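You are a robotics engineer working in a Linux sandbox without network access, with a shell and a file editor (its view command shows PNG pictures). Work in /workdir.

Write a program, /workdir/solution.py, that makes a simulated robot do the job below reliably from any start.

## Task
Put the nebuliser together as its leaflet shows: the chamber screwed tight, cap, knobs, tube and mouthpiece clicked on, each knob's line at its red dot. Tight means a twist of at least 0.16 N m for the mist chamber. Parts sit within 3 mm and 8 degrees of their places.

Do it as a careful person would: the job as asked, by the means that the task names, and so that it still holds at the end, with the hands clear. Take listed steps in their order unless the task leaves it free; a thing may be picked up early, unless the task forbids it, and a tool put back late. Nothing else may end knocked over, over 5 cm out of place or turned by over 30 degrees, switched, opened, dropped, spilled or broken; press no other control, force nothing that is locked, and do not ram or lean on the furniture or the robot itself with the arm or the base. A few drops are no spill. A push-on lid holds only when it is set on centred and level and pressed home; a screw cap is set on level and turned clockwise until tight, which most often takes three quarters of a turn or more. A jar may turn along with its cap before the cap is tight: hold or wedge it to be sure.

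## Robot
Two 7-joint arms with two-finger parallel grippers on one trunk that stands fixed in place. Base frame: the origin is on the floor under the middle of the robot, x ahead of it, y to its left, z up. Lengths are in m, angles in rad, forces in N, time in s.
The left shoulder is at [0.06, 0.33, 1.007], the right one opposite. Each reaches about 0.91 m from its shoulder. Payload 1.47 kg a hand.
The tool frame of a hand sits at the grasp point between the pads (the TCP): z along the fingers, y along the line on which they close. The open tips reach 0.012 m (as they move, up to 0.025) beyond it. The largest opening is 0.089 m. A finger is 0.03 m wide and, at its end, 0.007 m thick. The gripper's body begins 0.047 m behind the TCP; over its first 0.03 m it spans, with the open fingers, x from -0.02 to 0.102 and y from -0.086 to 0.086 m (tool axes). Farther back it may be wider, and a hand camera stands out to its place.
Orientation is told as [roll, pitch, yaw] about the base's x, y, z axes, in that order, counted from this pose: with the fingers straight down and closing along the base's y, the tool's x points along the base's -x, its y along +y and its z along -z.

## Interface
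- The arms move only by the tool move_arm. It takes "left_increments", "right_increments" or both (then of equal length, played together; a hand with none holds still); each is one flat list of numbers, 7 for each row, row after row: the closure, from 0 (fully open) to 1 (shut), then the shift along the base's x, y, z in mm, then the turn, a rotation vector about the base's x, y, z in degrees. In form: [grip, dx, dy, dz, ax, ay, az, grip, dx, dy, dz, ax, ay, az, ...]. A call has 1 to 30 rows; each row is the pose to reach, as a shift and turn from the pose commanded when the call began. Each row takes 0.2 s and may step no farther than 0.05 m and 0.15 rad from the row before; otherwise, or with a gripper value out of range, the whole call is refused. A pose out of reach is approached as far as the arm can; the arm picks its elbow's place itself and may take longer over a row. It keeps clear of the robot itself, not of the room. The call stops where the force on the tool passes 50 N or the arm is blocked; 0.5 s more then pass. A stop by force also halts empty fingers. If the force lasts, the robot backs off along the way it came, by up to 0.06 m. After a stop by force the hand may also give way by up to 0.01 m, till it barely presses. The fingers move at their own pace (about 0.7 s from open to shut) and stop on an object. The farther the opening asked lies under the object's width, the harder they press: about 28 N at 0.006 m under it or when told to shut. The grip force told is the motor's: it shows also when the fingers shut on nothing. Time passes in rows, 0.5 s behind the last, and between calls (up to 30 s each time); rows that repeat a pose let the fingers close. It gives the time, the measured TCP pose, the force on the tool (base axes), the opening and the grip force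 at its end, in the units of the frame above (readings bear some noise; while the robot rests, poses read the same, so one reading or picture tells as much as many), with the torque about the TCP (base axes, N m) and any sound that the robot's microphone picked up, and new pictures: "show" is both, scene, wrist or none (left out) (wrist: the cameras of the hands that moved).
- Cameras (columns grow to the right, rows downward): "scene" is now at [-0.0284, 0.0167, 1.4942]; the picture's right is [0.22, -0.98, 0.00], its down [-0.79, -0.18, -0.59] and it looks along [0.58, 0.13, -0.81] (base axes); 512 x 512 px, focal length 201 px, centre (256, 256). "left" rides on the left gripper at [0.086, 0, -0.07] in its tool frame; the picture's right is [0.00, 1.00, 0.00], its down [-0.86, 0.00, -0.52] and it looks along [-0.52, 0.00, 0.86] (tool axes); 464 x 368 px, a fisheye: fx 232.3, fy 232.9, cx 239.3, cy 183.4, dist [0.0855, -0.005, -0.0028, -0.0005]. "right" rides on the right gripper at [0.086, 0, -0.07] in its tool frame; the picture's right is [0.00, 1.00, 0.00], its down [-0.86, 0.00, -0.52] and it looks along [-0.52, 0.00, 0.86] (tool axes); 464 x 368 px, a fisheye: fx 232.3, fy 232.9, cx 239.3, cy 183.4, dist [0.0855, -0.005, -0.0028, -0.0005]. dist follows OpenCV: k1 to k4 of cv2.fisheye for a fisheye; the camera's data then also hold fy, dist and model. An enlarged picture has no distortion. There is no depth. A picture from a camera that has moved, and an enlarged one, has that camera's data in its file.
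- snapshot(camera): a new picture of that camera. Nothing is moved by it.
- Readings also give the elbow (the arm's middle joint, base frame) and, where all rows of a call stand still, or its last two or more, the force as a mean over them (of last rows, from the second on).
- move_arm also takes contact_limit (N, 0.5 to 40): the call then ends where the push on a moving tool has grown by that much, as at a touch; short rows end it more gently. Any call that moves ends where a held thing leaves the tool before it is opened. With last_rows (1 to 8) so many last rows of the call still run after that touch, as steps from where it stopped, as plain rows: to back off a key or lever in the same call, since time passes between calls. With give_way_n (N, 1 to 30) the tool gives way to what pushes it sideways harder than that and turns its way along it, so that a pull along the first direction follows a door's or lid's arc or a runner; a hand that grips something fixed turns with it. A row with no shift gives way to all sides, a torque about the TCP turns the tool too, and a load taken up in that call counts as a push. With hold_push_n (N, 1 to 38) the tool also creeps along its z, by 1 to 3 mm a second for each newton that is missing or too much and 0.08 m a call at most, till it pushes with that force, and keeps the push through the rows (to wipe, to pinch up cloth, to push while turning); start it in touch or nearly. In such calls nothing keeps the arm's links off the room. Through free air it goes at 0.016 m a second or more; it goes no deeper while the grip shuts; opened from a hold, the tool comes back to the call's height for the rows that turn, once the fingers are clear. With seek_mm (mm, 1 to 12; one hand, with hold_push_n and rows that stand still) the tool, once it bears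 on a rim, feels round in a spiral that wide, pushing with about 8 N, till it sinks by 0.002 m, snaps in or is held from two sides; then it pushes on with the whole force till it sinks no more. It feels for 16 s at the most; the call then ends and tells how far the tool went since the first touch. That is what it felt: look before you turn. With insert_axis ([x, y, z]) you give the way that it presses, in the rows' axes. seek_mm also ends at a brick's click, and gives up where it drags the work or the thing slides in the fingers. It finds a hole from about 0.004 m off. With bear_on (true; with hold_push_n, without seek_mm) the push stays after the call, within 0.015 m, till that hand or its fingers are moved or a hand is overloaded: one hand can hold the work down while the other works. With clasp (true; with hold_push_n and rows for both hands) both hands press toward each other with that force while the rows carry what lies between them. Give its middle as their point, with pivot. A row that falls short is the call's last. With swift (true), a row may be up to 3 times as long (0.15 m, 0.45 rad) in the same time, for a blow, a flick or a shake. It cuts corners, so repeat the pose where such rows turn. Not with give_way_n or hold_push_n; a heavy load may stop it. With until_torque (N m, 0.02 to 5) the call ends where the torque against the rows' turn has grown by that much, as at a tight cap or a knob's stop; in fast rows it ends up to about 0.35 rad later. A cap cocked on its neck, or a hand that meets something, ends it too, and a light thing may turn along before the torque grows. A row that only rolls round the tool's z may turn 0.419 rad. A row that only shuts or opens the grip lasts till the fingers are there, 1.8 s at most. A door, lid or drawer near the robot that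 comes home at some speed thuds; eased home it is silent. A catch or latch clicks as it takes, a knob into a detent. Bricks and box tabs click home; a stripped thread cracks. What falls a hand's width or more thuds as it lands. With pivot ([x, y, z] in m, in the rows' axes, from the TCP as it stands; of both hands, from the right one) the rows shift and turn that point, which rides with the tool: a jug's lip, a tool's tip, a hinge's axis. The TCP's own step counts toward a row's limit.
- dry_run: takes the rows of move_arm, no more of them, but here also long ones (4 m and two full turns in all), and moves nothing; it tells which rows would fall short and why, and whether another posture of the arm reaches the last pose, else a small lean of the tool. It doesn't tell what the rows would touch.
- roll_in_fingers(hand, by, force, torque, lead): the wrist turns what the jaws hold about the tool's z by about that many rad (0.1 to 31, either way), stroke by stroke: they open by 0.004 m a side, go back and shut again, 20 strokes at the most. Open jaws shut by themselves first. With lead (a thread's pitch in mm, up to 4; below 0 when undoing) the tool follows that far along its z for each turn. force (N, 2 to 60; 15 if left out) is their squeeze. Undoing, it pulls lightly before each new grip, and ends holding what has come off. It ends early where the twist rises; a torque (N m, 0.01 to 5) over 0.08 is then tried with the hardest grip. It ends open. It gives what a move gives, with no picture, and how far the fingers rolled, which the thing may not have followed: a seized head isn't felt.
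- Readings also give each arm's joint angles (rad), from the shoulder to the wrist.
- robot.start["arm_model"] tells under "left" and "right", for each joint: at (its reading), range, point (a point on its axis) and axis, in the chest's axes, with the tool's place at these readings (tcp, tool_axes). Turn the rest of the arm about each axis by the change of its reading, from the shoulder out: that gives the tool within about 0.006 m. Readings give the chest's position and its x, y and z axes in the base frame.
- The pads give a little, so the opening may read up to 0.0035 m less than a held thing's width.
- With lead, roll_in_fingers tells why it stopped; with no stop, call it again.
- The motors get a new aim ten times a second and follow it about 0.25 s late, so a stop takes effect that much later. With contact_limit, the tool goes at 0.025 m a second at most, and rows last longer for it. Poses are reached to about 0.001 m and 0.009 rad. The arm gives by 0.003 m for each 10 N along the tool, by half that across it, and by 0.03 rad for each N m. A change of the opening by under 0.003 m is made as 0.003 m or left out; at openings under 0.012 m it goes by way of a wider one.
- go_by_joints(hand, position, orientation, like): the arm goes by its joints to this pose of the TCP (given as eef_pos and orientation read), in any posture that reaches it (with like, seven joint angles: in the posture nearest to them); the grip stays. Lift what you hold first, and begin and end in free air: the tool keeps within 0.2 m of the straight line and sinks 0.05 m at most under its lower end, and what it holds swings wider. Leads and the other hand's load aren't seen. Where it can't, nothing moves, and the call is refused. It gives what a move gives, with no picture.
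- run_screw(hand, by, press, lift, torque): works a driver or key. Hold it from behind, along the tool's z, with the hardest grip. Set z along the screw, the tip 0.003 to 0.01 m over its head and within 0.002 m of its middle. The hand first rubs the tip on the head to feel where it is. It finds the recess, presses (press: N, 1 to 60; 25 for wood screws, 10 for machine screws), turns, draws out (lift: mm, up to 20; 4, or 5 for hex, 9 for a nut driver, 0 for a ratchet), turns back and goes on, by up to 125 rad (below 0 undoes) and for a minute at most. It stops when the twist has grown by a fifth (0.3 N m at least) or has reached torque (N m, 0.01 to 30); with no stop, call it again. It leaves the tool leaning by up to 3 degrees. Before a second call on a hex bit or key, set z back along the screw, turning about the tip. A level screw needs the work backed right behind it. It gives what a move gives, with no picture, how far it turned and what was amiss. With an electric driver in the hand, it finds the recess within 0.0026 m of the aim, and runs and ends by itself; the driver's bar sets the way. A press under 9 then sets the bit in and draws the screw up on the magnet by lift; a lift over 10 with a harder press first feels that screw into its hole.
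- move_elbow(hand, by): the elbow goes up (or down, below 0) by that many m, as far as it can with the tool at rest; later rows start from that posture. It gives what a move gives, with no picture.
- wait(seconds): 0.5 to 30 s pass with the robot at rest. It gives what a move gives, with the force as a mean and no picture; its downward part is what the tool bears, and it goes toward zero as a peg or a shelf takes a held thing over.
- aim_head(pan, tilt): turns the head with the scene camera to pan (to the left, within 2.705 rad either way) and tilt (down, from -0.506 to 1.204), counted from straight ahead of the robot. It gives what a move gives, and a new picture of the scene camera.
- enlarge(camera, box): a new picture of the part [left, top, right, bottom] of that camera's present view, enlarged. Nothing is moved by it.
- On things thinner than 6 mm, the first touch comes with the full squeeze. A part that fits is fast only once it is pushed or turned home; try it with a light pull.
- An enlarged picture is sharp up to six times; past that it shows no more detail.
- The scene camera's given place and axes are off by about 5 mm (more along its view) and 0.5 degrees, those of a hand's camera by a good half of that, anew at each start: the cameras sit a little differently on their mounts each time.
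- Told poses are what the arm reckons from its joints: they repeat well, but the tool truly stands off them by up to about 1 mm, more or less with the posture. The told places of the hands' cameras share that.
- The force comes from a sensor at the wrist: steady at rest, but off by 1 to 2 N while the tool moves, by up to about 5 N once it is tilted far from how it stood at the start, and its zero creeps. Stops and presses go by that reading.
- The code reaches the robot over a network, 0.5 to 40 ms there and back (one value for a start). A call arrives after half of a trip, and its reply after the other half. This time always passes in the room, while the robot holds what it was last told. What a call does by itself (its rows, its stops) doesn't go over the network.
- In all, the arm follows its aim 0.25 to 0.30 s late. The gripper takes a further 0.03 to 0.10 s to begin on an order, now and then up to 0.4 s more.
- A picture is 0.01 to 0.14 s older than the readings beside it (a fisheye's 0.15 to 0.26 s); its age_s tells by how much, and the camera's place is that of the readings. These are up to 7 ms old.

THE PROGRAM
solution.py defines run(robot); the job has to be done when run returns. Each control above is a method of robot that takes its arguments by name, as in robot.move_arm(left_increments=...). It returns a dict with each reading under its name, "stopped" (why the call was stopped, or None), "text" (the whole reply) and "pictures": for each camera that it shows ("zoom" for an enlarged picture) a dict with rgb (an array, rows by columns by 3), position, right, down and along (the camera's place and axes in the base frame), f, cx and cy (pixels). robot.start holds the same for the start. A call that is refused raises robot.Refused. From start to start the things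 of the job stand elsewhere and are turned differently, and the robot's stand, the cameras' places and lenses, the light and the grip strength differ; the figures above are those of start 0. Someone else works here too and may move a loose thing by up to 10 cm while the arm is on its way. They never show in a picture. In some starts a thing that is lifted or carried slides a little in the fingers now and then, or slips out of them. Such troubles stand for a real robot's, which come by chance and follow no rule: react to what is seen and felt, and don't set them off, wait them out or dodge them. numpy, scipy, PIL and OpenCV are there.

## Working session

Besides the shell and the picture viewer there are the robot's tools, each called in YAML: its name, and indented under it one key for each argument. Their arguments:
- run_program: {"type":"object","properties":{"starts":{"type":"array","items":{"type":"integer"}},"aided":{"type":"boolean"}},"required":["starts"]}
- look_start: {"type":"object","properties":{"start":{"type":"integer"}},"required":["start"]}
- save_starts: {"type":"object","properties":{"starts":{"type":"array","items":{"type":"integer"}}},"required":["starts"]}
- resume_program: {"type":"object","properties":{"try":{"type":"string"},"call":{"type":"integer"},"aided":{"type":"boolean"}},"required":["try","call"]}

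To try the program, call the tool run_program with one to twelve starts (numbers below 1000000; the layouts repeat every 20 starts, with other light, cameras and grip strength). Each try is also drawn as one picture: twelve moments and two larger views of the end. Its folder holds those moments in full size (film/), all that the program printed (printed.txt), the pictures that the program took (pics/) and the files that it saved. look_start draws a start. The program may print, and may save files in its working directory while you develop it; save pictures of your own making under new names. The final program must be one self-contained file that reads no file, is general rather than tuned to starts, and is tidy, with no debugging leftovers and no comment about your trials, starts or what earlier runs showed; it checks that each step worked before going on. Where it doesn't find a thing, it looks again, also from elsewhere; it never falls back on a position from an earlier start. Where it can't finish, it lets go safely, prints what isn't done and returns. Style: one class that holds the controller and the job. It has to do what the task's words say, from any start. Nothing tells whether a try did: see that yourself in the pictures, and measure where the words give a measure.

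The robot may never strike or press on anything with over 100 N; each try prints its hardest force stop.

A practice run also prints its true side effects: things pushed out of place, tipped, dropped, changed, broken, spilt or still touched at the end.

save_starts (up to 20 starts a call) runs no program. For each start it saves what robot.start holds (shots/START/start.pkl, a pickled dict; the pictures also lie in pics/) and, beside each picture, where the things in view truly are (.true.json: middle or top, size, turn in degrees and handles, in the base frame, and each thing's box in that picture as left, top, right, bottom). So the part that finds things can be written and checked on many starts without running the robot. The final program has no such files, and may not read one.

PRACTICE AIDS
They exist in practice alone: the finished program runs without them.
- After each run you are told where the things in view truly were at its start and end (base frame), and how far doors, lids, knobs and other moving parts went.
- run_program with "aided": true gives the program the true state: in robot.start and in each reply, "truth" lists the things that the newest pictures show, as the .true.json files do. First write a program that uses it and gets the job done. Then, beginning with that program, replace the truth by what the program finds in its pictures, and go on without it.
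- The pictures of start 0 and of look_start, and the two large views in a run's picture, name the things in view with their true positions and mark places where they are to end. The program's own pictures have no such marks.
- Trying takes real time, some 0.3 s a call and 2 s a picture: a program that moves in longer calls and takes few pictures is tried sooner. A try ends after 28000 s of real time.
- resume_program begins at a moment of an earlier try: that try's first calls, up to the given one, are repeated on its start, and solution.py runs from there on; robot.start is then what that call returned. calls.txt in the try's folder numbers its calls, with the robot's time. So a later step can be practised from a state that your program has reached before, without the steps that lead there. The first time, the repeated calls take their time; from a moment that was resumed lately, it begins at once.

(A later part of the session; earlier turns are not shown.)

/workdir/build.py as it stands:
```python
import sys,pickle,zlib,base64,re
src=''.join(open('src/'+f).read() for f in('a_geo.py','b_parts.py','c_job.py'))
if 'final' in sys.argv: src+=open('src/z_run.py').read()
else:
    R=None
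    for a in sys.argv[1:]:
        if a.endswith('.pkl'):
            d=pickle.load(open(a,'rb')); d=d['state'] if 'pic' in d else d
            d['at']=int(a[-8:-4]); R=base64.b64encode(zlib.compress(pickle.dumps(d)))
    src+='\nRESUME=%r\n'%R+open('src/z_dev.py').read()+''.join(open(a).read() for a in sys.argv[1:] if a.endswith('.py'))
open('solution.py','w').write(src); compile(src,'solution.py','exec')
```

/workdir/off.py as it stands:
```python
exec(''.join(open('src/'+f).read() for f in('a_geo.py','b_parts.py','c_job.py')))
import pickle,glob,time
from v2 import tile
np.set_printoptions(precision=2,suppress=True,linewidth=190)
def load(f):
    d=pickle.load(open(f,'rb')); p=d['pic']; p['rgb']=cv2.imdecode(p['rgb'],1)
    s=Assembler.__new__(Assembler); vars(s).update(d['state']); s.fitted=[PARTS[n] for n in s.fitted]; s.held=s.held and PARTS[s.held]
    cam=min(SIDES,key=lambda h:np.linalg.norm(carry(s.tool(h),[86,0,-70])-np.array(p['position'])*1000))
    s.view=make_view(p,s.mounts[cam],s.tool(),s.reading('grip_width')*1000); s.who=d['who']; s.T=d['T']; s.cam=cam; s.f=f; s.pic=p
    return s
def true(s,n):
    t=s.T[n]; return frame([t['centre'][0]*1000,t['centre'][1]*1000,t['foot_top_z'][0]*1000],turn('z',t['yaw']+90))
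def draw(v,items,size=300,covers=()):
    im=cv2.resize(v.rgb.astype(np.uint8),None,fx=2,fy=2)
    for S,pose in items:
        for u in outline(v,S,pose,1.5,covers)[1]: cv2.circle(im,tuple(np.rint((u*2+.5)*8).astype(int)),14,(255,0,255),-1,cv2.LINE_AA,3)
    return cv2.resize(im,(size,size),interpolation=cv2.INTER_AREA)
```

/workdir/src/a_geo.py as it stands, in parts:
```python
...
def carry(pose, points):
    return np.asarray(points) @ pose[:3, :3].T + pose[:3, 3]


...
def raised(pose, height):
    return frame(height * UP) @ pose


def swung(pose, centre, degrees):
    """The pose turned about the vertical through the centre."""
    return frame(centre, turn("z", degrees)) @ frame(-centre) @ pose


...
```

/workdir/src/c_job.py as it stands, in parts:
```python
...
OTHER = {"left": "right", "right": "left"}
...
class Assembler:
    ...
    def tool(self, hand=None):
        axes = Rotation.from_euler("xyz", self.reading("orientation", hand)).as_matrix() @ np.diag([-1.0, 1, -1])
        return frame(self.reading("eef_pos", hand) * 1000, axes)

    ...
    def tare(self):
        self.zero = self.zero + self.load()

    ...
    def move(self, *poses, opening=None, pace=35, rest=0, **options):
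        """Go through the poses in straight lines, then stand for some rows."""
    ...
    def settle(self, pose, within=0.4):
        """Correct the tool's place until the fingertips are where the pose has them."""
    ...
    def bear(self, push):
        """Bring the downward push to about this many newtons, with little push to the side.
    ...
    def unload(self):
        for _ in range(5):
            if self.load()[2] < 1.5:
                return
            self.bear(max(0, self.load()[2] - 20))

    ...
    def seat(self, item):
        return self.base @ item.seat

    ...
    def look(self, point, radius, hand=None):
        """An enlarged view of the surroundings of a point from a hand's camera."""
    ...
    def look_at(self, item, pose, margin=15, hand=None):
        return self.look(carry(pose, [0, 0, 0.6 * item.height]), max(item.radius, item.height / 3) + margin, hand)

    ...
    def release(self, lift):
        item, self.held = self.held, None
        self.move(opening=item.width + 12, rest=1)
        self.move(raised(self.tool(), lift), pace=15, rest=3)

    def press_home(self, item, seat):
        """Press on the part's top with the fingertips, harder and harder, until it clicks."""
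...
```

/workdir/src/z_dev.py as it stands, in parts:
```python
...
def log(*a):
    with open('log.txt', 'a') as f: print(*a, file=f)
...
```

```bash
cd /workdir && sed -n 488,580p runs/015_start2/log.txt | cut -c1-230
```

```text
===== ribbed tube after call 346
347 t573 survey/survey/travel l [699.1 175.4 956.3] yaw 0.0 sl 155.3 L [ 0.2   0.6   0.   -0.02] w 88.8 0  
   survey {'ribbed tube': [766.0, 176.0, 0]}
349 t576 pick/watch/travel r [ 604.8 -209.2  961.2] yaw -115.2 sl 157.9 L [ 0.   -0.4  -0.2   0.06] w 88.8 0  
350 t579 pick/travel l [765.8 176.  861. ] yaw -20.1 sl 159.7 L [0.5  0.2  0.   0.01] w 48.7 0  
   fit 351 measure ribbed tube 1.00 [765.93 175.55 751.63] yaw 0.0 sl 0.0 step [-0.36 -0.11  0.    0.    0.    0.  ] ('TRUE', [0.765, 0.175], 0.751, 0.0, 0)
352 t580 pick l [766.5 175.  854.4] yaw -20.0 sl 160.1 L [ 0.2   0.   -0.1   0.03] w 48.7 0  
353 t583 pick l [764.5 175.3 806.6] yaw -20.0 sl 160.1 L [ 0.3  -0.1   0.    0.04] w 48.7 0  
354 t584 pick/settle l [765.6 175.6 806.5] yaw -20.0 sl 160.1 L [ 0.2   0.   -0.2   0.04] w 48.7 0  
355 t585 pick/grip l [766.8 175.6 806.5] yaw -20.0 sl 160.2 L [ 0.5  -0.1  -0.1   0.04] w 24.5 22  
      held 356 t585.4 off [-0.5 -1.   2.7] tilt 0 yaw 0.0 seen
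   fit 356 seen_in_hand ribbed tube 0.91 [765.72 176.03 751.63] yaw -20.0 sl 0.0 step [-0.21 -0.02  0.    0.    0.    0.  ] ('TRUE', [0.765, 0.175], 0.751, 0.0, 0)
357 t587 pick l [766.6 175.5 826.4] yaw -20.0 sl 160.1 L [-0.1   0.   -0.5   0.04] w 24.5 22  
      held 357 t586.9 off [-0.6 -0.9  0.1] tilt 0 yaw 0.0 seen
358 t591 set_on/travel l [651.4 -10.6 960.5] yaw -20.0 sl 160.2 L [ 0.2   0.2  -0.1   0.02] w 24.5 23  
      held 358 t590.7 off [-0.3  0.2  0. ] tilt 0 yaw 0.0 seen
      held 359 t590.7 off [-0.3  0.2  0. ] tilt 0 yaw 0.0 seen
   fit 359 match_base nebuliser base 1.00 [690.39  20.26 751.63] yaw -0.7 sl 0.0 step [-0.18 -0.36  0.    0.    0.   -0.24] ('TRUE', [0.689, 0.02], 0.751, -1.0, 0)
      held 360 t590.7 off [-0.3  0.2  0. ] tilt 0 yaw 0.0 seen
   fit 360 find_seat mist chamber 0.87 [689.8  -24.33 803.63] yaw -0.7 sl 0.0 step [-0.04  0.41  0.    0.    0.    0.  ] ('TRUE', [0.689, -0.025], 0.803, -1.0, 0)
361 t594 set_on l [690.9 -24.8 946.9] yaw -20.1 sl 160.2 L [0.2  0.3  0.5  0.02] w 24.5 23  
      held 361 t593.7 off [-0.8 -0.6 -0.4] tilt 0 yaw 0.0 seen
      held 362 t593.7 off [-0.8 -0.6 -0.4] tilt 0 yaw 0.0 seen
      held 363 t593.7 off [-0.8 -0.6 -0.4] tilt 0 yaw 0.0 seen
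   fit 363 seen_from_side ribbed tube 0.84 [689.44 -24.31 892.35] yaw -20.2 sl 0.2 step [ 0.11 -0.05  0.32  0.06  0.16 -0.  ] ('TRUE', [0.689, -0.025], 0.891, 0.0, 0)
   fit 363 seen_in_hand ribbed tube 0.87 [690.01 -24.41 892.03] yaw -20.2 sl 0.1 step [0.22 0.06 0.   0.   0.   0.  ] ('TRUE', [0.689, -0.025], 0.891, 0.0, 0)
364 t596 set_on l [691.  -24.9 941.3] yaw -20.0 sl 160.2 L [0.3  0.1  0.1  0.04] w 24.5 22  
      held 364 t596.2 off [-1.1 -0.5 -0.8] tilt 0 yaw 0.0 seen
365 t599 set_on/lower l [690.9 -25.2 923.5] yaw -20.0 sl 160.2 L [-0.    0.    0.4  -0.01] w 24.5 22 stopped in row 11 (left hand): the force on the tool changed by as much as was asked; the commanded pose now lies on the row's li
      held 365 t599.0 off [-1.  -0.2  0. ] tilt 0 yaw 0.0 seen
366 t600 release l [690.9 -25.2 923.4] yaw -20.0 sl 160.2 L [-0.1 -0.2 -0.1  0. ] w 37.2 0  
367 t602 release l [690.7 -24.7 987.8] yaw -20.0 sl 160.2 L [-0.1  -0.2   0.2  -0.01] w 37.2 0  
368 t604 press_home l [692.6 -25.  967.5] yaw -20.1 sl 154.8 L [-0.1   0.5  -0.1  -0.05] w 6.5 0  
369 t606 press_home l [692.5 -25.2 959.9] yaw -20.1 sl 154.8 L [-0.2  -0.5   0.7   0.03] w 6.0 0 stopped in row 7 (left hand): the force on the tool changed by as much as was asked; the commanded pose now lies on the row's line, a
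370 t607 press_home/bear l [691.5 -25.3 959.8] yaw -20.2 sl 155.1 L [ 0.3  -0.8   5.3   0.04] w 6.0 0  
371 t609 press_home/bear l [690.7 -25.  959.8] yaw -20.2 sl 155.4 L [ 0.3  -0.7   9.2   0.04] w 6.5 0  
372 t610 press_home/bear l [690.6 -24.6 959.7] yaw -20.1 sl 155.4 L [ 0.3  -0.5  13.9   0.02] w 6.5 1  
373 t612 press_home/bear l [689.8 -25.  958.6] yaw -20.2 sl 155.6 L [ 1.8  -1.6  16.5   0.03] w 6.7 0  {'heard': 'snap'}
374 t614 press_home/unload/bear l [692.1 -25.  958.9] yaw -20.2 sl 155.4 L [0.3  0.1  2.9  0.01] w 6.0 0  
375 t615 press_home/unload/bear l [693.  -25.9 959.1] yaw -20.2 sl 155.0 L [ 0.2  -0.4  -0.2   0.01] w 6.5 0  
376 t616 press_home l [692.6 -25.5 971.8] yaw -20.2 sl 155.0 L [ 0.1  -0.2  -0.1   0.01] w 6.5 0  
377 t617 press_home l [692.4 -24.9 982.6] yaw -19.6 sl 154.9 L [ 0.1  -0.5   0.    0.03] w 55.2 0  
   fit 378 seen_from_side ribbed tube 0.87 [689.47 -24.57 867.96] yaw -0.7 sl 0.2 step [ 0.09 -0.04  0.02 -0.07 -0.2  -0.  ] ('TRUE', [0.689, -0.025], 0.867, 0.0, 0)
   fit 379 inspect ribbed tube 0.95 [689.1  -24.13 865.93] yaw -0.7 sl 0.0 step [-0.74  0.6   0.    0.    0.    0.  ] ('TRUE', [0.689, -0.025], 0.867, 0.0, 0)
===== mouthpiece after call 379
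380 t623 use/park/travel l [554.3 380.  974.6] yaw -0.4 sl 160.3 L [-0.1  -0.6   0.2   0.03] w 88.8 0  
381 t628 use/park/travel r [ 554.5 -380.3  974.4] yaw -0.0 sl 160.0 L [-0.1  -1.3   0.4   0.08] w 88.8 0  
382 t632 survey/survey/travel r [ 694.6 -128.6  955.9] yaw -0.2 sl 154.9 L [-0.1  -1.5   0.3   0.09] w 88.8 0  
   survey {'mouthpiece': [761.0, -130.0, 0]}
   fit 384 measure mouthpiece 0.98 [ 760.69 -129.06  751.63] yaw -0.2 sl 0.0 step [0.19 0.06 0.   0.   0.   0.46] ('TRUE', [0.76, -0.13], 0.751, 0.0, 0)
385 t638 pick/watch/travel l [ 604.5  159.2 1006.1] yaw 114.9 sl 158.2 L [ 0.5  -0.8  -0.1   0.04] w 88.8 0  
386 t642 pick/travel r [ 760.2 -129.4  847.7] yaw 40.5 sl 160.2 L [ 0.   -1.1   0.4   0.07] w 48.7 0  
   fit 387 measure mouthpiece 0.96 [ 760.12 -129.48  751.63] yaw -0.1 sl 0.0 step [-0.07  0.08  0.    0.    0.    0.11] ('TRUE', [0.76, -0.13], 0.751, 0.0, 0)
388 t643 pick r [ 760.6 -129.2  839.7] yaw 39.9 sl 160.2 L [-0.1  -1.2   0.4   0.08] w 48.7 0  
389 t646 pick r [ 759.9 -129.8  784.8] yaw 39.8 sl 159.8 L [-0.1  -1.1   0.5   0.07] w 48.7 0  
390 t648 pick/grip r [ 759.9 -129.8  784.8] yaw 39.8 sl 159.8 L [-0.1  -1.2   0.5   0.07] w 24.7 23  
      held 391 t647.6 off [ 0.9  0.  21.7] tilt 0 yaw 0.0 seen
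   fit 391 seen_in_hand mouthpiece 0.86 [ 760.07 -129.75  751.63] yaw -0.2 sl 0.0 step [-0.05  0.23  0.    0.    0.   -0.04] ('TRUE', [0.76, -0.13], 0.751, 0.0, 0)
392 t649 pick r [ 759.8 -129.8  805.4] yaw 39.8 sl 159.8 L [-0.5  -1.3   0.3   0.07] w 24.7 23  
      held 392 t649.1 off [ 0.  -0.3 -0.6] tilt 0 yaw 0.0 seen
393 t652 set_on/travel r [655.4 -52.8 982.7] yaw 39.2 sl 159.6 L [-0.1  -1.1   0.3   0.07] w 24.7 23  
      held 393 t652.5 off [-0.6 -0.2 -0.9] tilt 0 yaw -1.0 seen
      held 394 t652.5 off [-0.6 -0.2 -0.9] tilt 0 yaw -1.0 seen
   fit 394 match_base nebuliser base 1.00 [689.84  21.1  751.63] yaw -0.8 sl 0.0 step [-0.15  0.04  0.    0.    0.   -0.09] ('TRUE', [0.689, 0.02], 0.751, -1.0, 0)
      held 395 t652.5 off [-0.6 -0.2  0.1] tilt 0 yaw -1.0 seen
   fit 395 find_seat ribbed tube 1.00 [689.01 -24.48 865.93] yaw -0.8 sl 0.0 step [-0.22 -0.58  0.    0.    0.    0.  ] ('TRUE', [0.689, -0.025], 0.867, 0.0, 0)
396 t655 set_on r [688.9 -24.  970.2] yaw 39.2 sl 159.7 L [-0.2  -1.4   0.1   0.08] w 24.7 23  
      held 396 t655.2 off [-0.1 -0.1 -0.4] tilt 0 yaw -1.0 seen
      held 397 t655.2 off [-0.1 -0.1 -0.4] tilt 0 yaw -1.0 seen
      held 398 t655.2 off [-0.1 -0.1 -0.4] tilt 0 yaw -1.0 seen
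   fit 398 seen_from_side mouthpiece 0.75 [689.94 -23.56 936.76] yaw -0.8 sl 0.4 step [ 0.37  0.17  0.23 -0.31  0.38  0.  ] ('TRUE', [0.689, -0.024], 0.936, -1.0, 0)
   fit 398 seen_in_hand mouthpiece 0.85 [689.1  -23.93 937.03] yaw -0.8 sl 0.1 step [-0.02  0.03  0.    0.    0.   -0.01] ('TRUE', [0.689, -0.024], 0.936, -1.0, 0)
399 t658 set_on r [688.6 -25.6 964.1] yaw 39.2 sl 159.8 L [-0.2  -1.    0.2   0.06] w 24.7 23  
      held 399 t658.1 off [ 0.2  0.5 -0.3] tilt 0 yaw -1.0 seen
400 t659 set_on/settle r [688.8 -24.3 965.3] yaw 39.2 sl 159.8 L [-0.2  -0.9   0.1   0.05] w 24.7 23  
      held 400 t659.1 off [ 0.  -0.8 -0.5] tilt 0 yaw -1.0 seen
401 t661 set_on/lower r [688.8 -24.3 959.4] yaw 39.2 sl 159.8 L [ 0.   -0.5   0.6   0.01] w 24.7 23 stopped in row 6 (right hand): the force on the tool changed by as much as was asked; the commanded pose now lies on the row's lin
      held 401 t660.7 off [ 0.   0.2 -0.6] tilt 0 yaw -1.0 seen
402 t662 set_on/lower/bear r [688.5 -24.4 959.2] yaw 39.1 sl 160.0 L [ 0.7  -0.2   3.8   0.01] w 24.7 22  
      held 402 t662.1 off [ 0.4 -0.7 -0.4] tilt 0 yaw -1.0 seen
403 t664 set_on/lower/bear r [688.3 -24.7 958.6] yaw 39.1 sl 159.7 L [0.2  0.3  6.1  0.01] w 24.7 22  
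      held 403 t663.5 off [-0.4 -0.4 -0.8] tilt 0 yaw -1.0 seen
404 t665 lower/unload/bear r [689.4 -24.5 959.1] yaw 39.1 sl 160.3 L [-0.8  -0.3  -0.1   0.02] w 24.7 23  
      held 404 t665.0 off [-0.5 -0.6 -0.3] tilt 1 yaw -1.0 seen
405 t667 set_on r [689.  -24.8 970.1] yaw 39.1 sl 160.2 L [ 0.4  -0.2  -0.1   0.02] w 24.7 22  
      held 405 t666.6 off [-0.1 -0.3 -0.3] tilt 0 yaw -1.0 seen
      held 406 t666.6 off [-0.1 -0.3 -0.3] tilt 0 yaw -1.0 seen
      held 407 t666.6 off [-0.1 -0.3 -0.3] tilt 0 yaw -1.0 seen
   fit 407 seen_from_side mouthpiece 0.84 [689.87 -24.31 936.54] yaw -0.8 sl 0.2 step [ 0.07  0.03  0.11  0.19 -0.23 -0.  ] ('TRUE', [0.689, -0.025], 0.936, -1.0, 0)
   fit 407 seen_in_hand mouthpiece 0.85 [689.19 -24.71 936.93] yaw -0.8 sl 0.5 step [ 0.3   0.06  0.   -0.   -0.    0.03] ('TRUE', [0.689, -0.025], 0.936, -1.0, 0)
408 t669 set_on r [688.  -25.1 964.9] yaw 39.2 sl 159.8 L [ 0.1  -0.2   0.1   0.02] w 24.7 23  
      held 408 t669.2 off [-0.5 -0.  -0.1] tilt 0 yaw -1.0 seen
409 t670 set_on/settle r [688. -25. 965.] yaw 39.2 sl 159.8 L [ 0.1  -0.2   0.1   0.02] w 24.7 23  
```

```bash
cd /workdir && grep -v held runs/015_start2/log.txt | sed -n '/===== mouthpiece/,$p' | grep "lower " | cut -c1-130; grep -v held runs/015_start4/log.txt | sed -n '/===== mouthpiece/,$p' | grep "lower " | cut -c1-130; cat > t1.py <<'E'
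from off import *
import sys
ims=[]
for n in sys.argv[2:]:
    s=load('runs/%s/v%04d.pkl'%(sys.argv[1],int(n))); ims.append(cv2.resize(s.pic['rgb'][::-1,::-1],(400,400),interpolation=cv2.INTER_AREA))
while len(ims)%3: ims.append(ims[0]*0)
cv2.imwrite('m.png',np.vstack([np.hstack(ims[i:i+3]) for i in range(0,len(ims),3)])[:,:,::-1])
E
python3 t1.py 015_start2 378 387 395 397 398 363; cat v2.py
```

```text
401 t661 set_on/lower r [688.8 -24.3 959.4] yaw 39.2 sl 159.8 L [ 0.   -0.5   0.6   0.01] w 24.7 23 stopped in row 6 (right hand):
413 t675 set_on/lower r [688.2 -25.  959.4] yaw 39.2 sl 159.8 L [-0.1  0.   0.5  0. ] w 24.7 22 stopped in row 6 (right hand): the
426 t690 set_on/lower r [689.1 -24.6 961. ] yaw 39.1 sl 159.8 L [-0.2   0.   -0.1  -0.01] w 24.7 22 stopped in row 5 (right hand):
428 t692 set_on/lower r [688.9 -24.2 958.6] yaw 39.0 sl 160.2 L [ 0.3  -0.1   0.9  -0.01] w 24.7 22 stopped in row 4 (right hand):
440 t706 set_on/lower r [688.4 -23.8 959.2] yaw 39.2 sl 160.0 L [ 0.3  -0.1   0.5   0.01] w 24.7 23 stopped in row 6 (right hand):
452 t722 set_on/lower r [689.  -24.8 959.7] yaw 39.6 sl 159.8 L [-0.3 -0.1  0.5  0. ] w 24.7 22 stopped in row 5 (right hand): the
455 t726 set_on/lower r [688.  -25.2 955. ] yaw 39.3 sl 159.9 L [ 2.8   2.6  -2.    0.02] w 24.7 23 stopped in row 4 (right hand):
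417 t664 set_on/lower r [694.9  -4.7 958.5] yaw 40.7 sl 159.9 L [ 0.1   0.    0.9  -0.01] w 24.8 23 stopped in row 5 (right hand):
425 t673 set_on/lower r [694.8  -5.5 957.7] yaw 40.7 sl 159.5 L [ 0.2   0.3   0.   -0.02] w 24.8 22 stopped in row 6 (right hand):
436 t686 set_on/lower r [695.9  -4.2 962. ] yaw 40.2 sl 159.6 L [ 0.1   0.1  -0.1  -0.01] w 24.8 22 stopped in row 4 (right hand):
438 t689 set_on/lower r [695.1  -4.6 957.4] yaw 40.1 sl 160.0 L [ 0.6   0.1   0.2  -0.01] w 24.8 22 stopped in row 4 (right hand):
450 t703 set_on/lower r [694.2  -5.1 958.9] yaw 41.5 sl 159.5 L [1.2 0.  0.8 0. ] w 24.8 22 stopped in row 5 (right hand): the for
453 t707 set_on/lower r [694.1  -5.2 953.6] yaw 41.3 sl 159.4 L [ 3.2   0.6   0.4  -0.01] w 24.8 23 stopped in row 4 (right hand):
465 t721 set_on/lower r [695.2  -4.8 958.6] yaw 41.4 sl 159.8 L [0.   0.   0.4  0.01] w 24.8 22 stopped in row 5 (right hand): the
468 t725 set_on/lower r [694.2  -5.4 953.5] yaw 41.5 sl 159.9 L [3.3 2.4 0.6 0. ] w 24.8 22 stopped in row 4 (right hand): the for
import pickle,numpy as np,cv2
from scipy.spatial.transform import Rotation as Rot
from scipy.optimize import least_squares
L=pickle.load(open('geo.pkl','rb'))
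def tile(ims,cols,out='m.png'):
    h=max(i.shape[0] for i in ims);w=max(i.shape[1] for i in ims)
    M=np.zeros((h*((len(ims)+cols-1)//cols),w*cols,3),np.uint8)
    for k,i in enumerate(ims): M[h*(k//cols):h*(k//cols)+i.shape[0],w*(k%cols):w*(k%cols)+i.shape[1]]=i
    cv2.imwrite(out,M[:,:,::-1])
C={'cup holder ring':(0.595,0.17),'medicine cup':(0.595,0.255),'green baffle':(0.68,0.17),'air filter':(0.68,-0.13),'mist chamber':(0.7,0.255),'ribbed tube':(0.765,0.175),'mouthpiece':(0.76,-0.13),'filter cap':(0.68,-0.2),'mist knob':(0.6,-0.13),'timer knob':(0.6,-0.2)}
def cam(p,c):
    A=np.array([p['right'],p['down'],p['along']]); U,_,V=np.linalg.svd(A);A=U@V
    return p['position']+c[:3]@A, Rot.from_rotvec(c[3:]).as_matrix()@A
def proj(p,c,P):
    o,A=cam(p,c); q=(P-o)@A.T
    return q[...,:2]/q[...,2:]*p['f']+[p['cx'],p['cy']]-0.5
obs=[]
for t,h,p in L:
    if 'socket' in t:
        im=p['rgb'].astype(float); m=(im[...,0]>1.8*im[...,1])&(im[...,0]>70)&(im[...,2]>0.7*im[...,1])
        n,lab,st,ce=cv2.connectedComponentsWithStats(m.astype(np.uint8))
        for k,P in enumerate([(0.68,0.085,0.805),(0.68,0.04,0.805)]):
            u=proj(p,np.zeros(6),np.array(P)); 
            d=[(np.linalg.norm(ce[i]-u),i) for i in range(1,n) if st[i,4]>30]
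            if d and min(d)[0]<45: obs.append((h,p,k,ce[min(d)[1]]))
def res(x):
    c={'left':x[:6],'right':x[6:12]}
    return np.concatenate([proj(p,c[h],x[12+3*k:15+3*k])-u for h,p,k,u in obs]+[x[:12]/np.tile([.003]*3+[.005]*3,2)*0.5])
r=least_squares(res,np.r_[np.zeros(12),0.68,0.085,0.805,0.68,0.04,0.805],x_scale=1e-3)
CAL={'left':r.x[:6],'right':r.x[6:12]}
def grid(im,x0,z1,s):
    im=im.copy(); o=im.copy()
    for x in range(-100,101,5):
        cv2.line(o,(int((x-x0)*s),0),(int((x-x0)*s),im.shape[0]),(255,255,0) if x%10==0 else (255,0,255),1)
    for z in range(-100,101,5):
        cv2.line(o,(0,int((z1-z)*s)),(im.shape[1],int((z1-z)*s)),(255,255,0) if z%10==0 else (255,0,255),1)
    im=cv2.addWeighted(im,0.75,o,0.25,0)
    for z in range(-100,101,10):
        cv2.putText(im,str(z),(0,int((z1-z)*s)),0,0.35,(255,0,0));cv2.putText(im,str(z),(int((z-x0)*s),10),0,0.35,(255,0,0))
    return im
if __name__=='__main__':
    print(len(obs),np.round(r.x*1000,2),np.round(r.fun,1))
    ims=[]
    for i,c in [(1,None),(2,None),(3,None),(4,None),(7,None),(8,None),(9,None),(10,None)]:
        t,h,p=L[i]; c=np.array([*C[t[5:]],0.751]); o,A=cam(p,CAL[h]); d=c-o; e=np.array([d[1],-d[0],0]);e/=np.linalg.norm(e)
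        W={1:50,2:55,3:95,4:75,7:60}.get(i,40); s=380/W; z1=W-8
        X,Z=np.meshgrid(np.arange(380)/s-W/2,z1-np.arange(380)/s)
        u=proj(p,CAL[h],c+X[...,None]*e/1000+Z[...,None]*np.array([0,0,1e-3])).astype(np.float32)
        ims.append(grid(cv2.remap(p['rgb'],u[...,0],u[...,1],cv2.INTER_CUBIC),-W/2,z1,s))
    tile(ims,4)
    ims=[]
    for i,z in((50,0.8048),(50,0.819)):
        t,h,p=L[i]; s=4
        X,Y=np.meshgrid(np.arange(760)/s-95,60-np.arange(480)/s)
        u=proj(p,CAL[h],np.stack([0.69+Y/1000,0.02-X/1000,X*0+z],-1)).astype(np.float32)
        ims.append(grid(cv2.remap(p['rgb'],u[...,0],u[...,1],cv2.INTER_CUBIC),-95,60,s))
    tile(ims,2,'m1.png')
```

View /workdir/m.png

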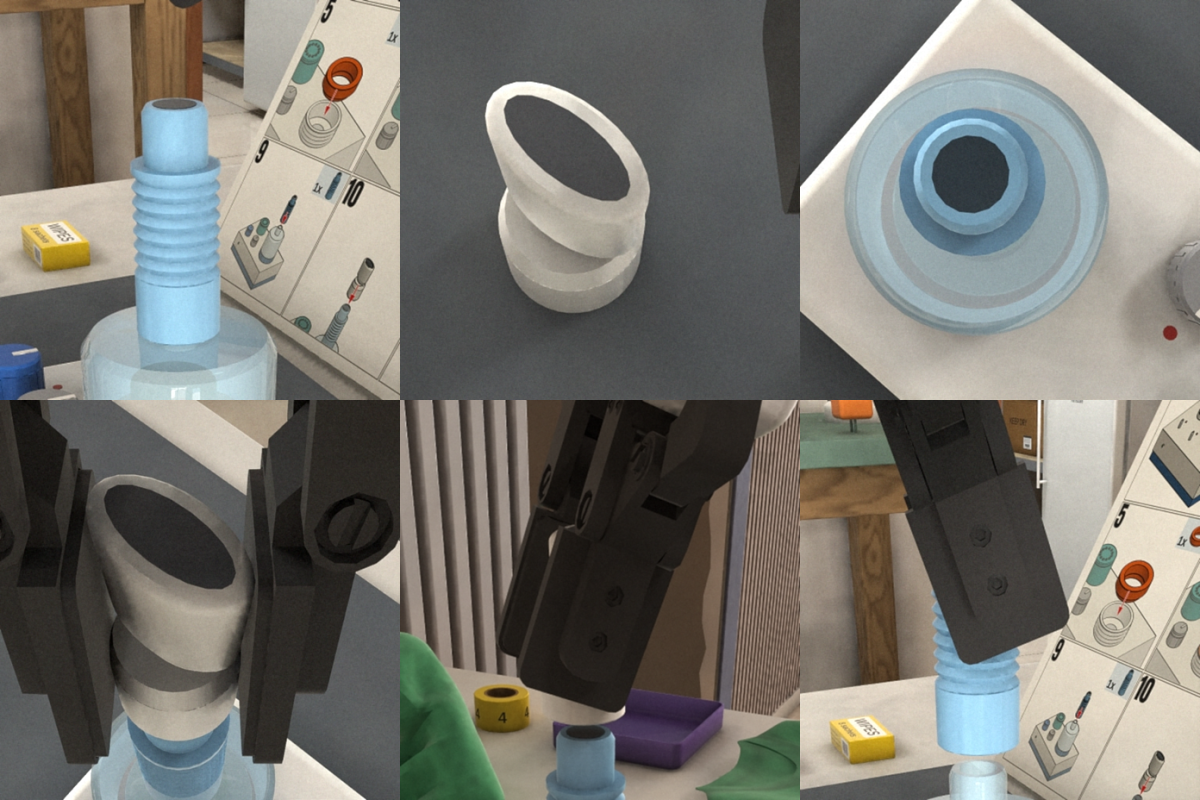

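```bash
cd /workdir && sed -n '/===== mouthpiece/,$p' runs/015_start4/log.txt | awk '/^41[5-9]|^42[0-9]|^44[89]|^45[0-9]|^46[4-9]|^47|held 45[0-9]|held 46[5-9]|held 47/' | cut -c1-130; ls pics | head; ls start0/pics
```

```text
416 t662 set_on r [694.9  -4.6 963.8] yaw 40.7 sl 159.8 L [ 0.1   0.6   0.4  -0.01] w 24.8 22  
417 t664 set_on/lower r [694.9  -4.7 958.5] yaw 40.7 sl 159.9 L [ 0.1   0.    0.9  -0.01] w 24.8 23 stopped in row 5 (right hand):
418 t665 set_on/lower/bear r [694.4  -5.1 958.1] yaw 40.6 sl 160.0 L [0.8  0.4  3.5  0.01] w 24.8 22  
419 t666 set_on/lower/bear r [694.2  -5.3 957.5] yaw 40.7 sl 160.1 L [0.7  0.4  6.2  0.01] w 24.8 23  
420 t668 lower/unload/bear r [695.1  -5.1 958. ] yaw 40.7 sl 160.2 L [-0.6  -0.1   0.5   0.01] w 24.8 22  
421 t669 set_on r [694.5  -4.4 968.9] yaw 40.7 sl 160.2 L [0.2 0.  0.1 0. ] w 24.8 22  
424 t672 set_on r [694.3  -5.6 963.9] yaw 40.7 sl 159.5 L [ 0.4  -0.3   0.5   0.02] w 24.8 22  
425 t673 set_on/lower r [694.8  -5.5 957.7] yaw 40.7 sl 159.5 L [ 0.2   0.3   0.   -0.02] w 24.8 22 stopped in row 6 (right hand):
426 t675 set_on/lower/bear r [694.3  -6.  957.8] yaw 40.6 sl 159.5 L [ 0.8   1.4   2.9  -0.02] w 24.8 23  
427 t676 set_on/lower/bear r [694.1  -6.  957.4] yaw 40.7 sl 159.5 L [ 2.1   1.8   6.5  -0.03] w 24.8 22  
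428 t678 lower/unload/bear r [694.5  -5.8 957.4] yaw 40.6 sl 159.8 L [-0.5   0.3   2.3  -0.03] w 24.8 23  
429 t679 lower/unload/bear r [695.4  -5.5 958.7] yaw 40.7 sl 159.6 L [-0.5   0.2   0.   -0.03] w 24.8 23  
448 t701 set_on/settle r [694.6  -3.7 963.6] yaw 41.4 sl 159.5 L [ 0.1   0.2  -0.7  -0.01] w 24.8 23  
449 t702 set_on/settle r [693.5  -4.6 963.8] yaw 41.4 sl 159.5 L [ 0.2   0.3  -0.5  -0.01] w 24.8 23  
450 t703 set_on/lower r [694.2  -5.1 958.9] yaw 41.5 sl 159.5 L [1.2 0.  0.8 0. ] w 24.8 22 stopped in row 5 (right hand): the for
      held 450 t703.0 off [ 0.2 -0.5  0.8] tilt 1 yaw 2.0 seen
451 t704 set_on/lower/bear r [694.1  -4.9 958.6] yaw 41.5 sl 159.6 L [2.3 0.1 3.3 0. ] w 24.8 22  
      held 451 t704.4 off [ 0.3 -0.6  0.1] tilt 1 yaw 2.0 seen
452 t706 set_on/lower/bear r [693.8  -5.2 957.5] yaw 41.4 sl 159.4 L [ 2.9 -0.2  5.7  0. ] w 24.8 23  
      held 452 t705.8 off [ 0.6 -0.3  1.2] tilt 1 yaw 2.0 seen
453 t707 set_on/lower r [694.1  -5.2 953.6] yaw 41.3 sl 159.4 L [ 3.2   0.6   0.4  -0.01] w 24.8 23 stopped in row 4 (right hand):
      held 453 t707.2 off [ 0.3 -0.4  0.1] tilt 1 yaw 2.0 seen
454 t709 set_on/lower/bear r [692.6  -5.5 954.1] yaw 41.2 sl 160.0 L [4.2  1.2  4.3  0.01] w 24.8 22  
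      held 454 t708.6 off [ 0.9 -0.   0.6] tilt 1 yaw 2.0 seen
455 t710 set_on/lower/bear r [693.3  -5.4 953.8] yaw 41.2 sl 159.7 L [4.7 1.3 6.2 0. ] w 24.8 22  
      held 455 t709.7 off [ 0.2 -0.2  0.9] tilt 1 yaw 2.0 seen
456 t711 lower/unload/bear r [694.3  -5.3 953.7] yaw 41.4 sl 160.0 L [3.1  0.4  0.1  0.04] w 24.8 23  
      held 456 t711.3 off [ 0.2 -0.2  0. ] tilt 1 yaw 2.0 seen
457 t713 set_on r [693.4  -5.2 968.6] yaw 41.3 sl 160.2 L [ 0.1  -0.1   0.1  -0.01] w 24.8 22  
      held 457 t713.1 off [ 0.1 -0.3  1.2] tilt 1 yaw 2.0 seen
      held 458 t713.1 off [ 0.1 -0.3  0.2] tilt 1 yaw 2.0 seen
      held 459 t713.1 off [ 0.1 -0.3  0.2] tilt 1 yaw 2.0 seen
464 t720 set_on/settle r [695.7  -5.1 963.2] yaw 41.4 sl 159.8 L [-0.2   0.1  -0.   -0.01] w 24.8 22  
465 t721 set_on/lower r [695.2  -4.8 958.6] yaw 41.4 sl 159.8 L [0.   0.   0.4  0.01] w 24.8 22 stopped in row 5 (right hand): the
      held 465 t721.3 off [0.2 0.  0.1] tilt 1 yaw 2.0 seen
466 t723 set_on/lower/bear r [694.7  -5.5 958. ] yaw 41.5 sl 160.1 L [0.5 0.7 3.1 0. ] w 24.8 22  
      held 466 t722.6 off [ 0.7 -0.3  0.7] tilt 1 yaw 2.0 seen
467 t724 set_on/lower/bear r [694.6  -5.8 957.3] yaw 41.5 sl 159.9 L [0.9  0.8  6.4  0.01] w 24.8 22  
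      held 467 t724.0 off [-0.2  0.   0.4] tilt 1 yaw 2.0 seen
468 t725 set_on/lower r [694.2  -5.4 953.5] yaw 41.5 sl 159.9 L [3.3 2.4 0.6 0. ] w 24.8 22 stopped in row 4 (right hand): the for
      held 468 t725.3 off [0.2 0.6 0.2] tilt 1 yaw 2.0 seen
469 t727 set_on/lower/bear r [694.1  -5.2 953.6] yaw 41.5 sl 160.3 L [4.   2.2  2.9  0.01] w 24.8 22  
      held 469 t726.6 off [0.3 0.5 0.1] tilt 1 yaw 2.0 seen
470 t728 set_on/lower/bear r [694.7  -5.3 953.4] yaw 41.5 sl 160.5 L [3.7  2.5  6.8  0.01] w 24.8 22  
      held 470 t728.0 off [-0.2  0.6  0.3] tilt 2 yaw 2.0 seen
471 t730 lower/unload/bear r [694.7  -5.1 953.5] yaw 41.5 sl 160.6 L [0.5  0.1  2.5  0.02] w 24.8 22  
      held 471 t729.6 off [0.8 0.4 0.2] tilt 2 yaw 2.0 seen
472 t731 lower/unload/bear r [695.1  -5.  953.5] yaw 41.5 sl 160.8 L [-1.4  -0.4  -2.5   0.03] w 24.8 23  
      held 472 t730.7 off [0.4 0.3 0.2] tilt 2 yaw 2.0 seen
473 t732 set_on r [695.7  -5.1 970. ] yaw 41.5 sl 160.4 L [ 0.1   0.    0.2  -0.01] w 24.8 22  
      held 473 t732.5 off [-0.3  0.4  0.7] tilt 1 yaw 2.0 seen
000_left.json
000_left.png
000_right.json
000_right.png
000_scene.json
000_scene.png
```

```bash
cd /workdir && sed -n 398,402p runs/015_start2/calls.txt | cut -c1-100; cat > x1.py <<'E'

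def experiment(s):
    item=s.held; seat=s.seat(item)
    s.tare()
    s.move(raised(s.tool(), -25), pace=2, contact_limit=3)
    s.look_at(item, s.tool()@s.hold, 25, OTHER[s.hand])
    for p in (3,5,7,9,11,13,15):
        s.bear(p)
    s.look_at(item, s.tool()@s.hold, 25, OTHER[s.hand])
    s.unload()
    s.move(raised(s.tool(), -15), pace=2, contact_limit=3)
    s.release(60)
    s.look_at(item, seat, 25, OTHER[s.hand])
    s.look(carry(s.base,[200,-50,100]), 120, s.hand)
E
python3 build.py runs/015_start2/v0398.pkl x1.py
```

```text
398 655.4 s enlarge
399 658.1 s move_arm
400 659.1 s move_arm
401 660.7 s move_arm
402 662.1 s move_arm
```

resume_program:
  try: "015_start2"
  call: 400
  aided: true

```text
start 2: the program ran to its end; ended at 678 s after 19 calls; force stops 0; side effects: none; picture: runs/016_start2/film.png
truly, at the start (base frame, m): nebuliser base middle [0.69, 0.02, 0.785], turned -90.0 degrees; cup holder ring middle [0.595, 0.17, 0.758], turned -90.0 degrees; medicine cup middle [0.595, 0.255, 0.766], turned -90.0 degrees; green baffle middle [0.68, 0.17, 0.773], turned -90.0 degrees; air filter middle [0.68, -0.13, 0.761], turned -90.0 degrees; mist chamber middle [0.7, 0.255, 0.791], turned -90.0 degrees; ribbed tube middle [0.765, 0.175, 0.782], turned -90.0 degrees; mouthpiece middle [0.76, -0.13, 0.775], turned -90.0 degrees; filter cap middle [0.68, -0.2, 0.763], turned -90.0 degrees; mist knob middle [0.6, -0.13, 0.759], turned -90.0 degrees; timer knob middle [0.6, -0.2, 0.759], turned -90.0 degrees; plaster pack middle [0.565, 0.42, 0.748], turned -87.0 degrees; nebuliser parts board middle [0.68, 0.02, 0.751], turned -90.0 degrees
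truly, at the end (base frame, m): nebuliser base middle [0.689, 0.02, 0.785], turned -91.0 degrees; mist chamber middle [0.689, -0.025, 0.843], turned -91.0 degrees; ribbed tube middle [0.689, -0.025, 0.898], turned -90.0 degrees; mouthpiece middle [0.689, -0.025, 0.945], turned -91.0 degrees; filter cap middle [0.718, 0.07, 0.816], turned -91.0 degrees; mist knob middle [0.664, 0.085, 0.812], turned -91.0 degrees; timer knob middle [0.663, 0.039, 0.812], turned -91.0 degrees; nebuliser parts board middle [0.68, 0.02, 0.751], turned -90.0 degrees; nebuliser leaflet middle [0.962, 0.127, 0.873], turned -88.0 degrees; gauze pack middle [0.64, 0.415, 0.748], turned -94.0 degrees; plaster pack middle [0.565, 0.42, 0.748], turned -87.0 degrees; ointment pack middle [0.715, 0.42, 0.748], turned -88.0 degrees; wipe pack middle [0.79, 0.415, 0.748], turned -92.0 degrees; green t-shirt middle [0.964, -0.289, 0.777], its own corners (two of the hem, then the upper outer ends) [[0.884, -0.289, 0.742], [0.958, -0.278, 0.741], [1.013, -0.383, 0.741], [0.91, -0.207, 0.741]], the middle of its top edge [1.048, -0.303, 0.745], 19% lying open
END t 677.7 calls 417 fitted 9
```

```bash
cd /workdir && cut -c1-130 runs/016_start2/log.txt; ls runs/016_start2/v*; python3 t1.py 016_start2 $(ls runs/016_start2/v*.pkl | sed 's/.*v0*\([0-9]*\).pkl/\1/')
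```

```text
401 t661 <module>/experiment r [688.9 -24.5 959.6] yaw 39.2 sl 159.8 L [ 0.3  -0.5   0.4   0.03] w 24.7 23 stopped in row 5 (right
      held 401 t660.8 off [-0.1 -0.5 -0.8] tilt 0 yaw -1.0 seen
      held 402 t660.8 off [-0.1 -0.5 -0.8] tilt 0 yaw -1.0 seen
403 t662 experiment/bear r [688.7 -24.4 959.5] yaw 39.1 sl 160.1 L [ 0.2  -0.4   3.3   0.01] w 24.7 22  
      held 403 t662.1 off [ 0.2  0.4 -0.7] tilt 0 yaw -1.0 seen
404 t663 experiment/bear r [688.3 -24.7 959.2] yaw 39.1 sl 159.8 L [0.7  0.3  4.5  0.02] w 24.7 23  
      held 404 t663.2 off [-0.5 -0.4 -0.4] tilt 0 yaw -1.0 seen
405 t664 experiment/bear r [688.1 -24.7 958.7] yaw 39.2 sl 160.1 L [ 1.   -0.    6.    0.02] w 24.7 23  
      held 405 t664.4 off [-0.2 -0.3 -0.9] tilt 0 yaw -1.0 seen
406 t666 experiment/bear r [688.3 -24.6 955.3] yaw 39.1 sl 160.4 L [4.2  1.2  5.3  0.02] w 24.7 22  
      held 406 t665.8 off [-0.4 -0.4 -0.5] tilt 1 yaw -1.0 seen
407 t667 experiment/bear r [688.2 -24.7 954.9] yaw 39.2 sl 160.3 L [4.2  1.6  9.6  0.02] w 24.7 23  
      held 407 t667.1 off [-0.3 -0.3 -1.1] tilt 0 yaw -1.0 seen
408 t668 experiment/bear r [688.7 -24.8 954.4] yaw 39.1 sl 160.6 L [ 3.    0.8  13.2   0.03] w 24.7 22  
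      held 408 t668.5 off [-0.8 -0.2 -0.6] tilt 1 yaw -1.0 seen
409 t670 experiment/bear r [688.6 -24.8 954. ] yaw 39.1 sl 160.4 L [ 4.2   0.9  14.7   0.05] w 24.7 22  
      held 409 t669.7 off [-0.7 -0.2 -0.2] tilt 1 yaw -1.0 seen
      held 410 t669.7 off [-0.7 -0.2 -0.2] tilt 1 yaw -1.0 seen
411 t672 experiment/unload/bear r [689.2 -24.6 953.9] yaw 39.1 sl 160.8 L [-2.3  -1.5   1.6   0.03] w 24.7 23  
      held 411 t671.9 off [-0.2 -0.4 -0.1] tilt 1 yaw -1.0 seen
412 t673 experiment/unload/bear r [689.3 -24.7 953.9] yaw 39.1 sl 160.8 L [-2.5  -0.9  -3.    0.03] w 24.7 23  
      held 412 t673.1 off [-0.3 -0.3 -0.1] tilt 1 yaw -1.0 seen
413 t674 <module>/experiment r [689.3 -24.7 954. ] yaw 39.2 sl 160.7 L [-3.1  -1.   -1.    0.02] w 24.7 23 stopped in row 4 (right
      held 413 t674.3 off [-0.3 -0.3 -0.2] tilt 1 yaw -1.0 seen
414 t676 experiment/release r [690.2 -24.2 954.3] yaw 39.1 sl 160.5 L [ 0.   -0.2   0.1   0.02] w 36.7 0  
415 t678 experiment/release r [ 689.5  -24.7 1013.8] yaw 39.1 sl 160.5 L [ 0.   -0.5  -0.2   0.02] w 36.7 0  
runs/016_start2/v0402.pkl
runs/016_start2/v0410.pkl
runs/016_start2/v0416.pkl
runs/016_start2/v0417.pkl
```

View /workdir/m.png

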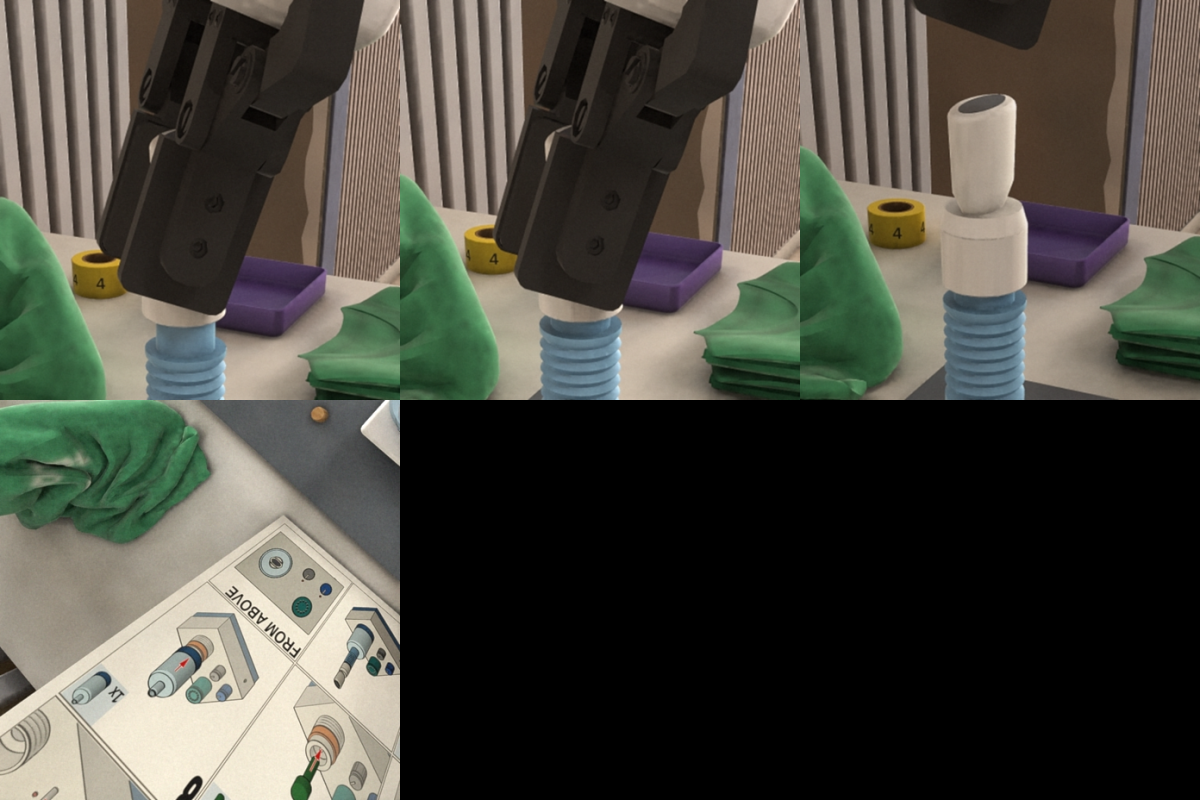

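```bash
cd /workdir && cat > x1.py <<'E'

def experiment(s):
    item=s.held; seat=raised(s.seat(item),1.2); item.rim=7
    s.tare()
    s.move(raised(s.tool(), -25), pace=2, contact_limit=3)
    for p in (4,8,11):
        s.bear(p)
    s.unload()
    s.release(60)
    s.clicked=False
    try: s.press_home(item, seat)
    except Trouble as e: print(e)
    s.look_at(item, seat, 25, OTHER[s.hand])
    s.look_at(item, seat, 25)
E
python3 build.py runs/015_start2/v0398.pkl x1.py
```

```text
(no output)
```

resume_program:
  try: "015_start2"
  call: 400
  aided: true

```text
start 2: the program ran to its end; ended at 694 s after 26 calls; force stops 0; side effects: none; picture: runs/017_start2/film.png
truly, at the start (base frame, m): nebuliser base middle [0.69, 0.02, 0.785], turned -90.0 degrees; cup holder ring middle [0.595, 0.17, 0.758], turned -90.0 degrees; medicine cup middle [0.595, 0.255, 0.766], turned -90.0 degrees; green baffle middle [0.68, 0.17, 0.773], turned -90.0 degrees; air filter middle [0.68, -0.13, 0.761], turned -90.0 degrees; mist chamber middle [0.7, 0.255, 0.791], turned -90.0 degrees; ribbed tube middle [0.765, 0.175, 0.782], turned -90.0 degrees; mouthpiece middle [0.76, -0.13, 0.775], turned -90.0 degrees; filter cap middle [0.68, -0.2, 0.763], turned -90.0 degrees; mist knob middle [0.6, -0.13, 0.759], turned -90.0 degrees; timer knob middle [0.6, -0.2, 0.759], turned -90.0 degrees; plaster pack middle [0.565, 0.42, 0.748], turned -87.0 degrees; nebuliser parts board middle [0.68, 0.02, 0.751], turned -90.0 degrees
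truly, at the end (base frame, m): nebuliser base middle [0.689, 0.02, 0.785], turned -91.0 degrees; mist chamber middle [0.688, -0.025, 0.843], turned -91.0 degrees; ribbed tube middle [0.688, -0.025, 0.898], turned -90.0 degrees; mouthpiece middle [0.688, -0.025, 0.94], turned -91.0 degrees; filter cap middle [0.718, 0.07, 0.816], turned -91.0 degrees; mist knob middle [0.664, 0.085, 0.812], turned -91.0 degrees; timer knob middle [0.663, 0.039, 0.812], turned -91.0 degrees; nebuliser parts board middle [0.68, 0.02, 0.751], turned -90.0 degrees; nebuliser leaflet middle [0.962, 0.127, 0.873], turned -88.0 degrees; gauze pack middle [0.64, 0.415, 0.748], turned -94.0 degrees; plaster pack middle [0.565, 0.42, 0.748], turned -87.0 degrees; ointment pack middle [0.715, 0.42, 0.748], turned -88.0 degrees; wipe pack middle [0.79, 0.415, 0.748], turned -92.0 degrees
END t 694.0 calls 424 fitted 9
```

```bash
cd /workdir && grep -v held runs/017_start2/log.txt | cut -c1-150
```

```text
401 t661 <module>/experiment r [688.7 -24.3 959.6] yaw 39.2 sl 159.8 L [ 0.   -0.5   0.4   0.03] w 24.7 22 stopped in row 5 (right hand): the force on
402 t662 experiment/bear r [688.5 -24.3 959.4] yaw 39.1 sl 160.0 L [ 0.7  -0.2   3.4   0.01] w 24.7 23  
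403 t664 experiment/bear r [688.3 -24.7 958.4] yaw 39.2 sl 159.9 L [1.4  0.3  6.5  0.02] w 24.7 22  
404 t665 experiment/bear r [688.1 -24.8 954.7] yaw 39.2 sl 160.1 L [4.6  2.2  6.2  0.02] w 24.7 22  
405 t666 experiment/unload/bear r [688.7 -24.8 954.7] yaw 39.1 sl 160.5 L [ 1.1  -0.    2.5   0.03] w 24.7 22  
406 t668 experiment/unload/bear r [688.9 -24.7 954.8] yaw 39.1 sl 160.5 L [-1.8  -0.5  -3.4   0.02] w 24.7 23  
407 t670 experiment/release r [689.9 -24.7 955.6] yaw 39.1 sl 160.5 L [ 0.   -0.2   0.    0.02] w 36.7 0  
408 t673 experiment/release r [ 689.   -24.6 1015.7] yaw 39.1 sl 160.5 L [ 0.1  -0.3   0.    0.02] w 36.7 0  
409 t674 experiment/press_home r [ 691.2  -22.7 1001.7] yaw 39.3 sl 154.9 L [ 0.1  -0.3   0.2   0.02] w 7.7 0  
410 t676 experiment/press_home r [691.3 -22.3 999.2] yaw 39.3 sl 155.0 L [-0.5   0.    0.5  -0.02] w 7.7 0 stopped in row 4 (right hand): the force on
411 t677 experiment/press_home/bear r [691.  -22.6 999.1] yaw 39.2 sl 154.9 L [ 0.2   0.2   5.1  -0.02] w 7.7 0  
412 t678 experiment/press_home/bear r [690.  -23.1 998.8] yaw 39.2 sl 155.1 L [ 0.1  -0.4   9.8  -0.02] w 7.7 0  
413 t680 experiment/press_home/bear r [688.6 -24.  998.1] yaw 39.3 sl 155.2 L [-0.5 -0.7 13.9  0. ] w 7.7 0  
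414 t681 experiment/press_home/bear r [687.8 -24.9 997.4] yaw 39.1 sl 155.6 L [-0.8 -1.4 18.   0. ] w 7.7 0  
415 t683 experiment/press_home/bear r [686.7 -25.1 996.7] yaw 39.1 sl 155.5 L [-0.4  -1.3  22.9   0.01] w 7.7 0  
416 t684 experiment/press_home/bear r [686.4 -24.9 995.2] yaw 39.1 sl 155.6 L [ 2.8   0.8  25.2   0.01] w 7.7 0  
417 t685 experiment/press_home/bear r [686.3 -24.7 994.9] yaw 39.0 sl 155.7 L [ 3.7   1.3  29.8   0.01] w 7.7 0  
418 t687 experiment/press_home/bear r [687.4 -24.8 993.9] yaw 39.2 sl 156.0 L [ 5.2   2.4  32.9   0.01] w 7.7 0  {'heard': 'snap'}
419 t689 press_home/unload/bear r [689.1 -24.3 993.4] yaw 39.3 sl 155.8 L [-0.1   0.   14.6  -0.01] w 7.7 0  
420 t692 press_home/unload/bear r [690.9 -23.1 993.7] yaw 39.1 sl 155.1 L [-0.1  0.   0.3  0. ] w 7.7 0  
421 t693 experiment/press_home r [ 691.2  -23.2 1005.9] yaw 39.1 sl 155.1 L [-0.2  -0.1  -0.1  -0.01] w 7.7 0  
422 t694 experiment/press_home r [ 691.1  -21.8 1017.6] yaw 39.3 sl 155.4 L [-0.2   0.1   0.   -0.01] w 55.2 0  
```

```bash
cd /workdir && cat > x1.py <<'E'

def experiment(s):
    item=s.held; seat=raised(s.seat(item),1.2); item.rim=7
    t0=s.tool(); c=(t0@s.hold)[:3,3]
    for a in (4,8,11,15,19,23,30,-8,-15,-45):
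        g=swung(t0,c,-a)
        s.move(raised(g,2),g,rest=2); s.settle(g,0.3)
        s.tare()
        log('ANGLE',a)
        s.move(raised(s.tool(), -25), pace=2, contact_limit=3)
        s.bear(3)
        s.unload()
        s.move(raised(s.tool(), t0[2,3]+2-s.tool()[2,3]), pace=6)
E
python3 build.py runs/015_start2/v0398.pkl x1.py
```

```text
(no output)
```

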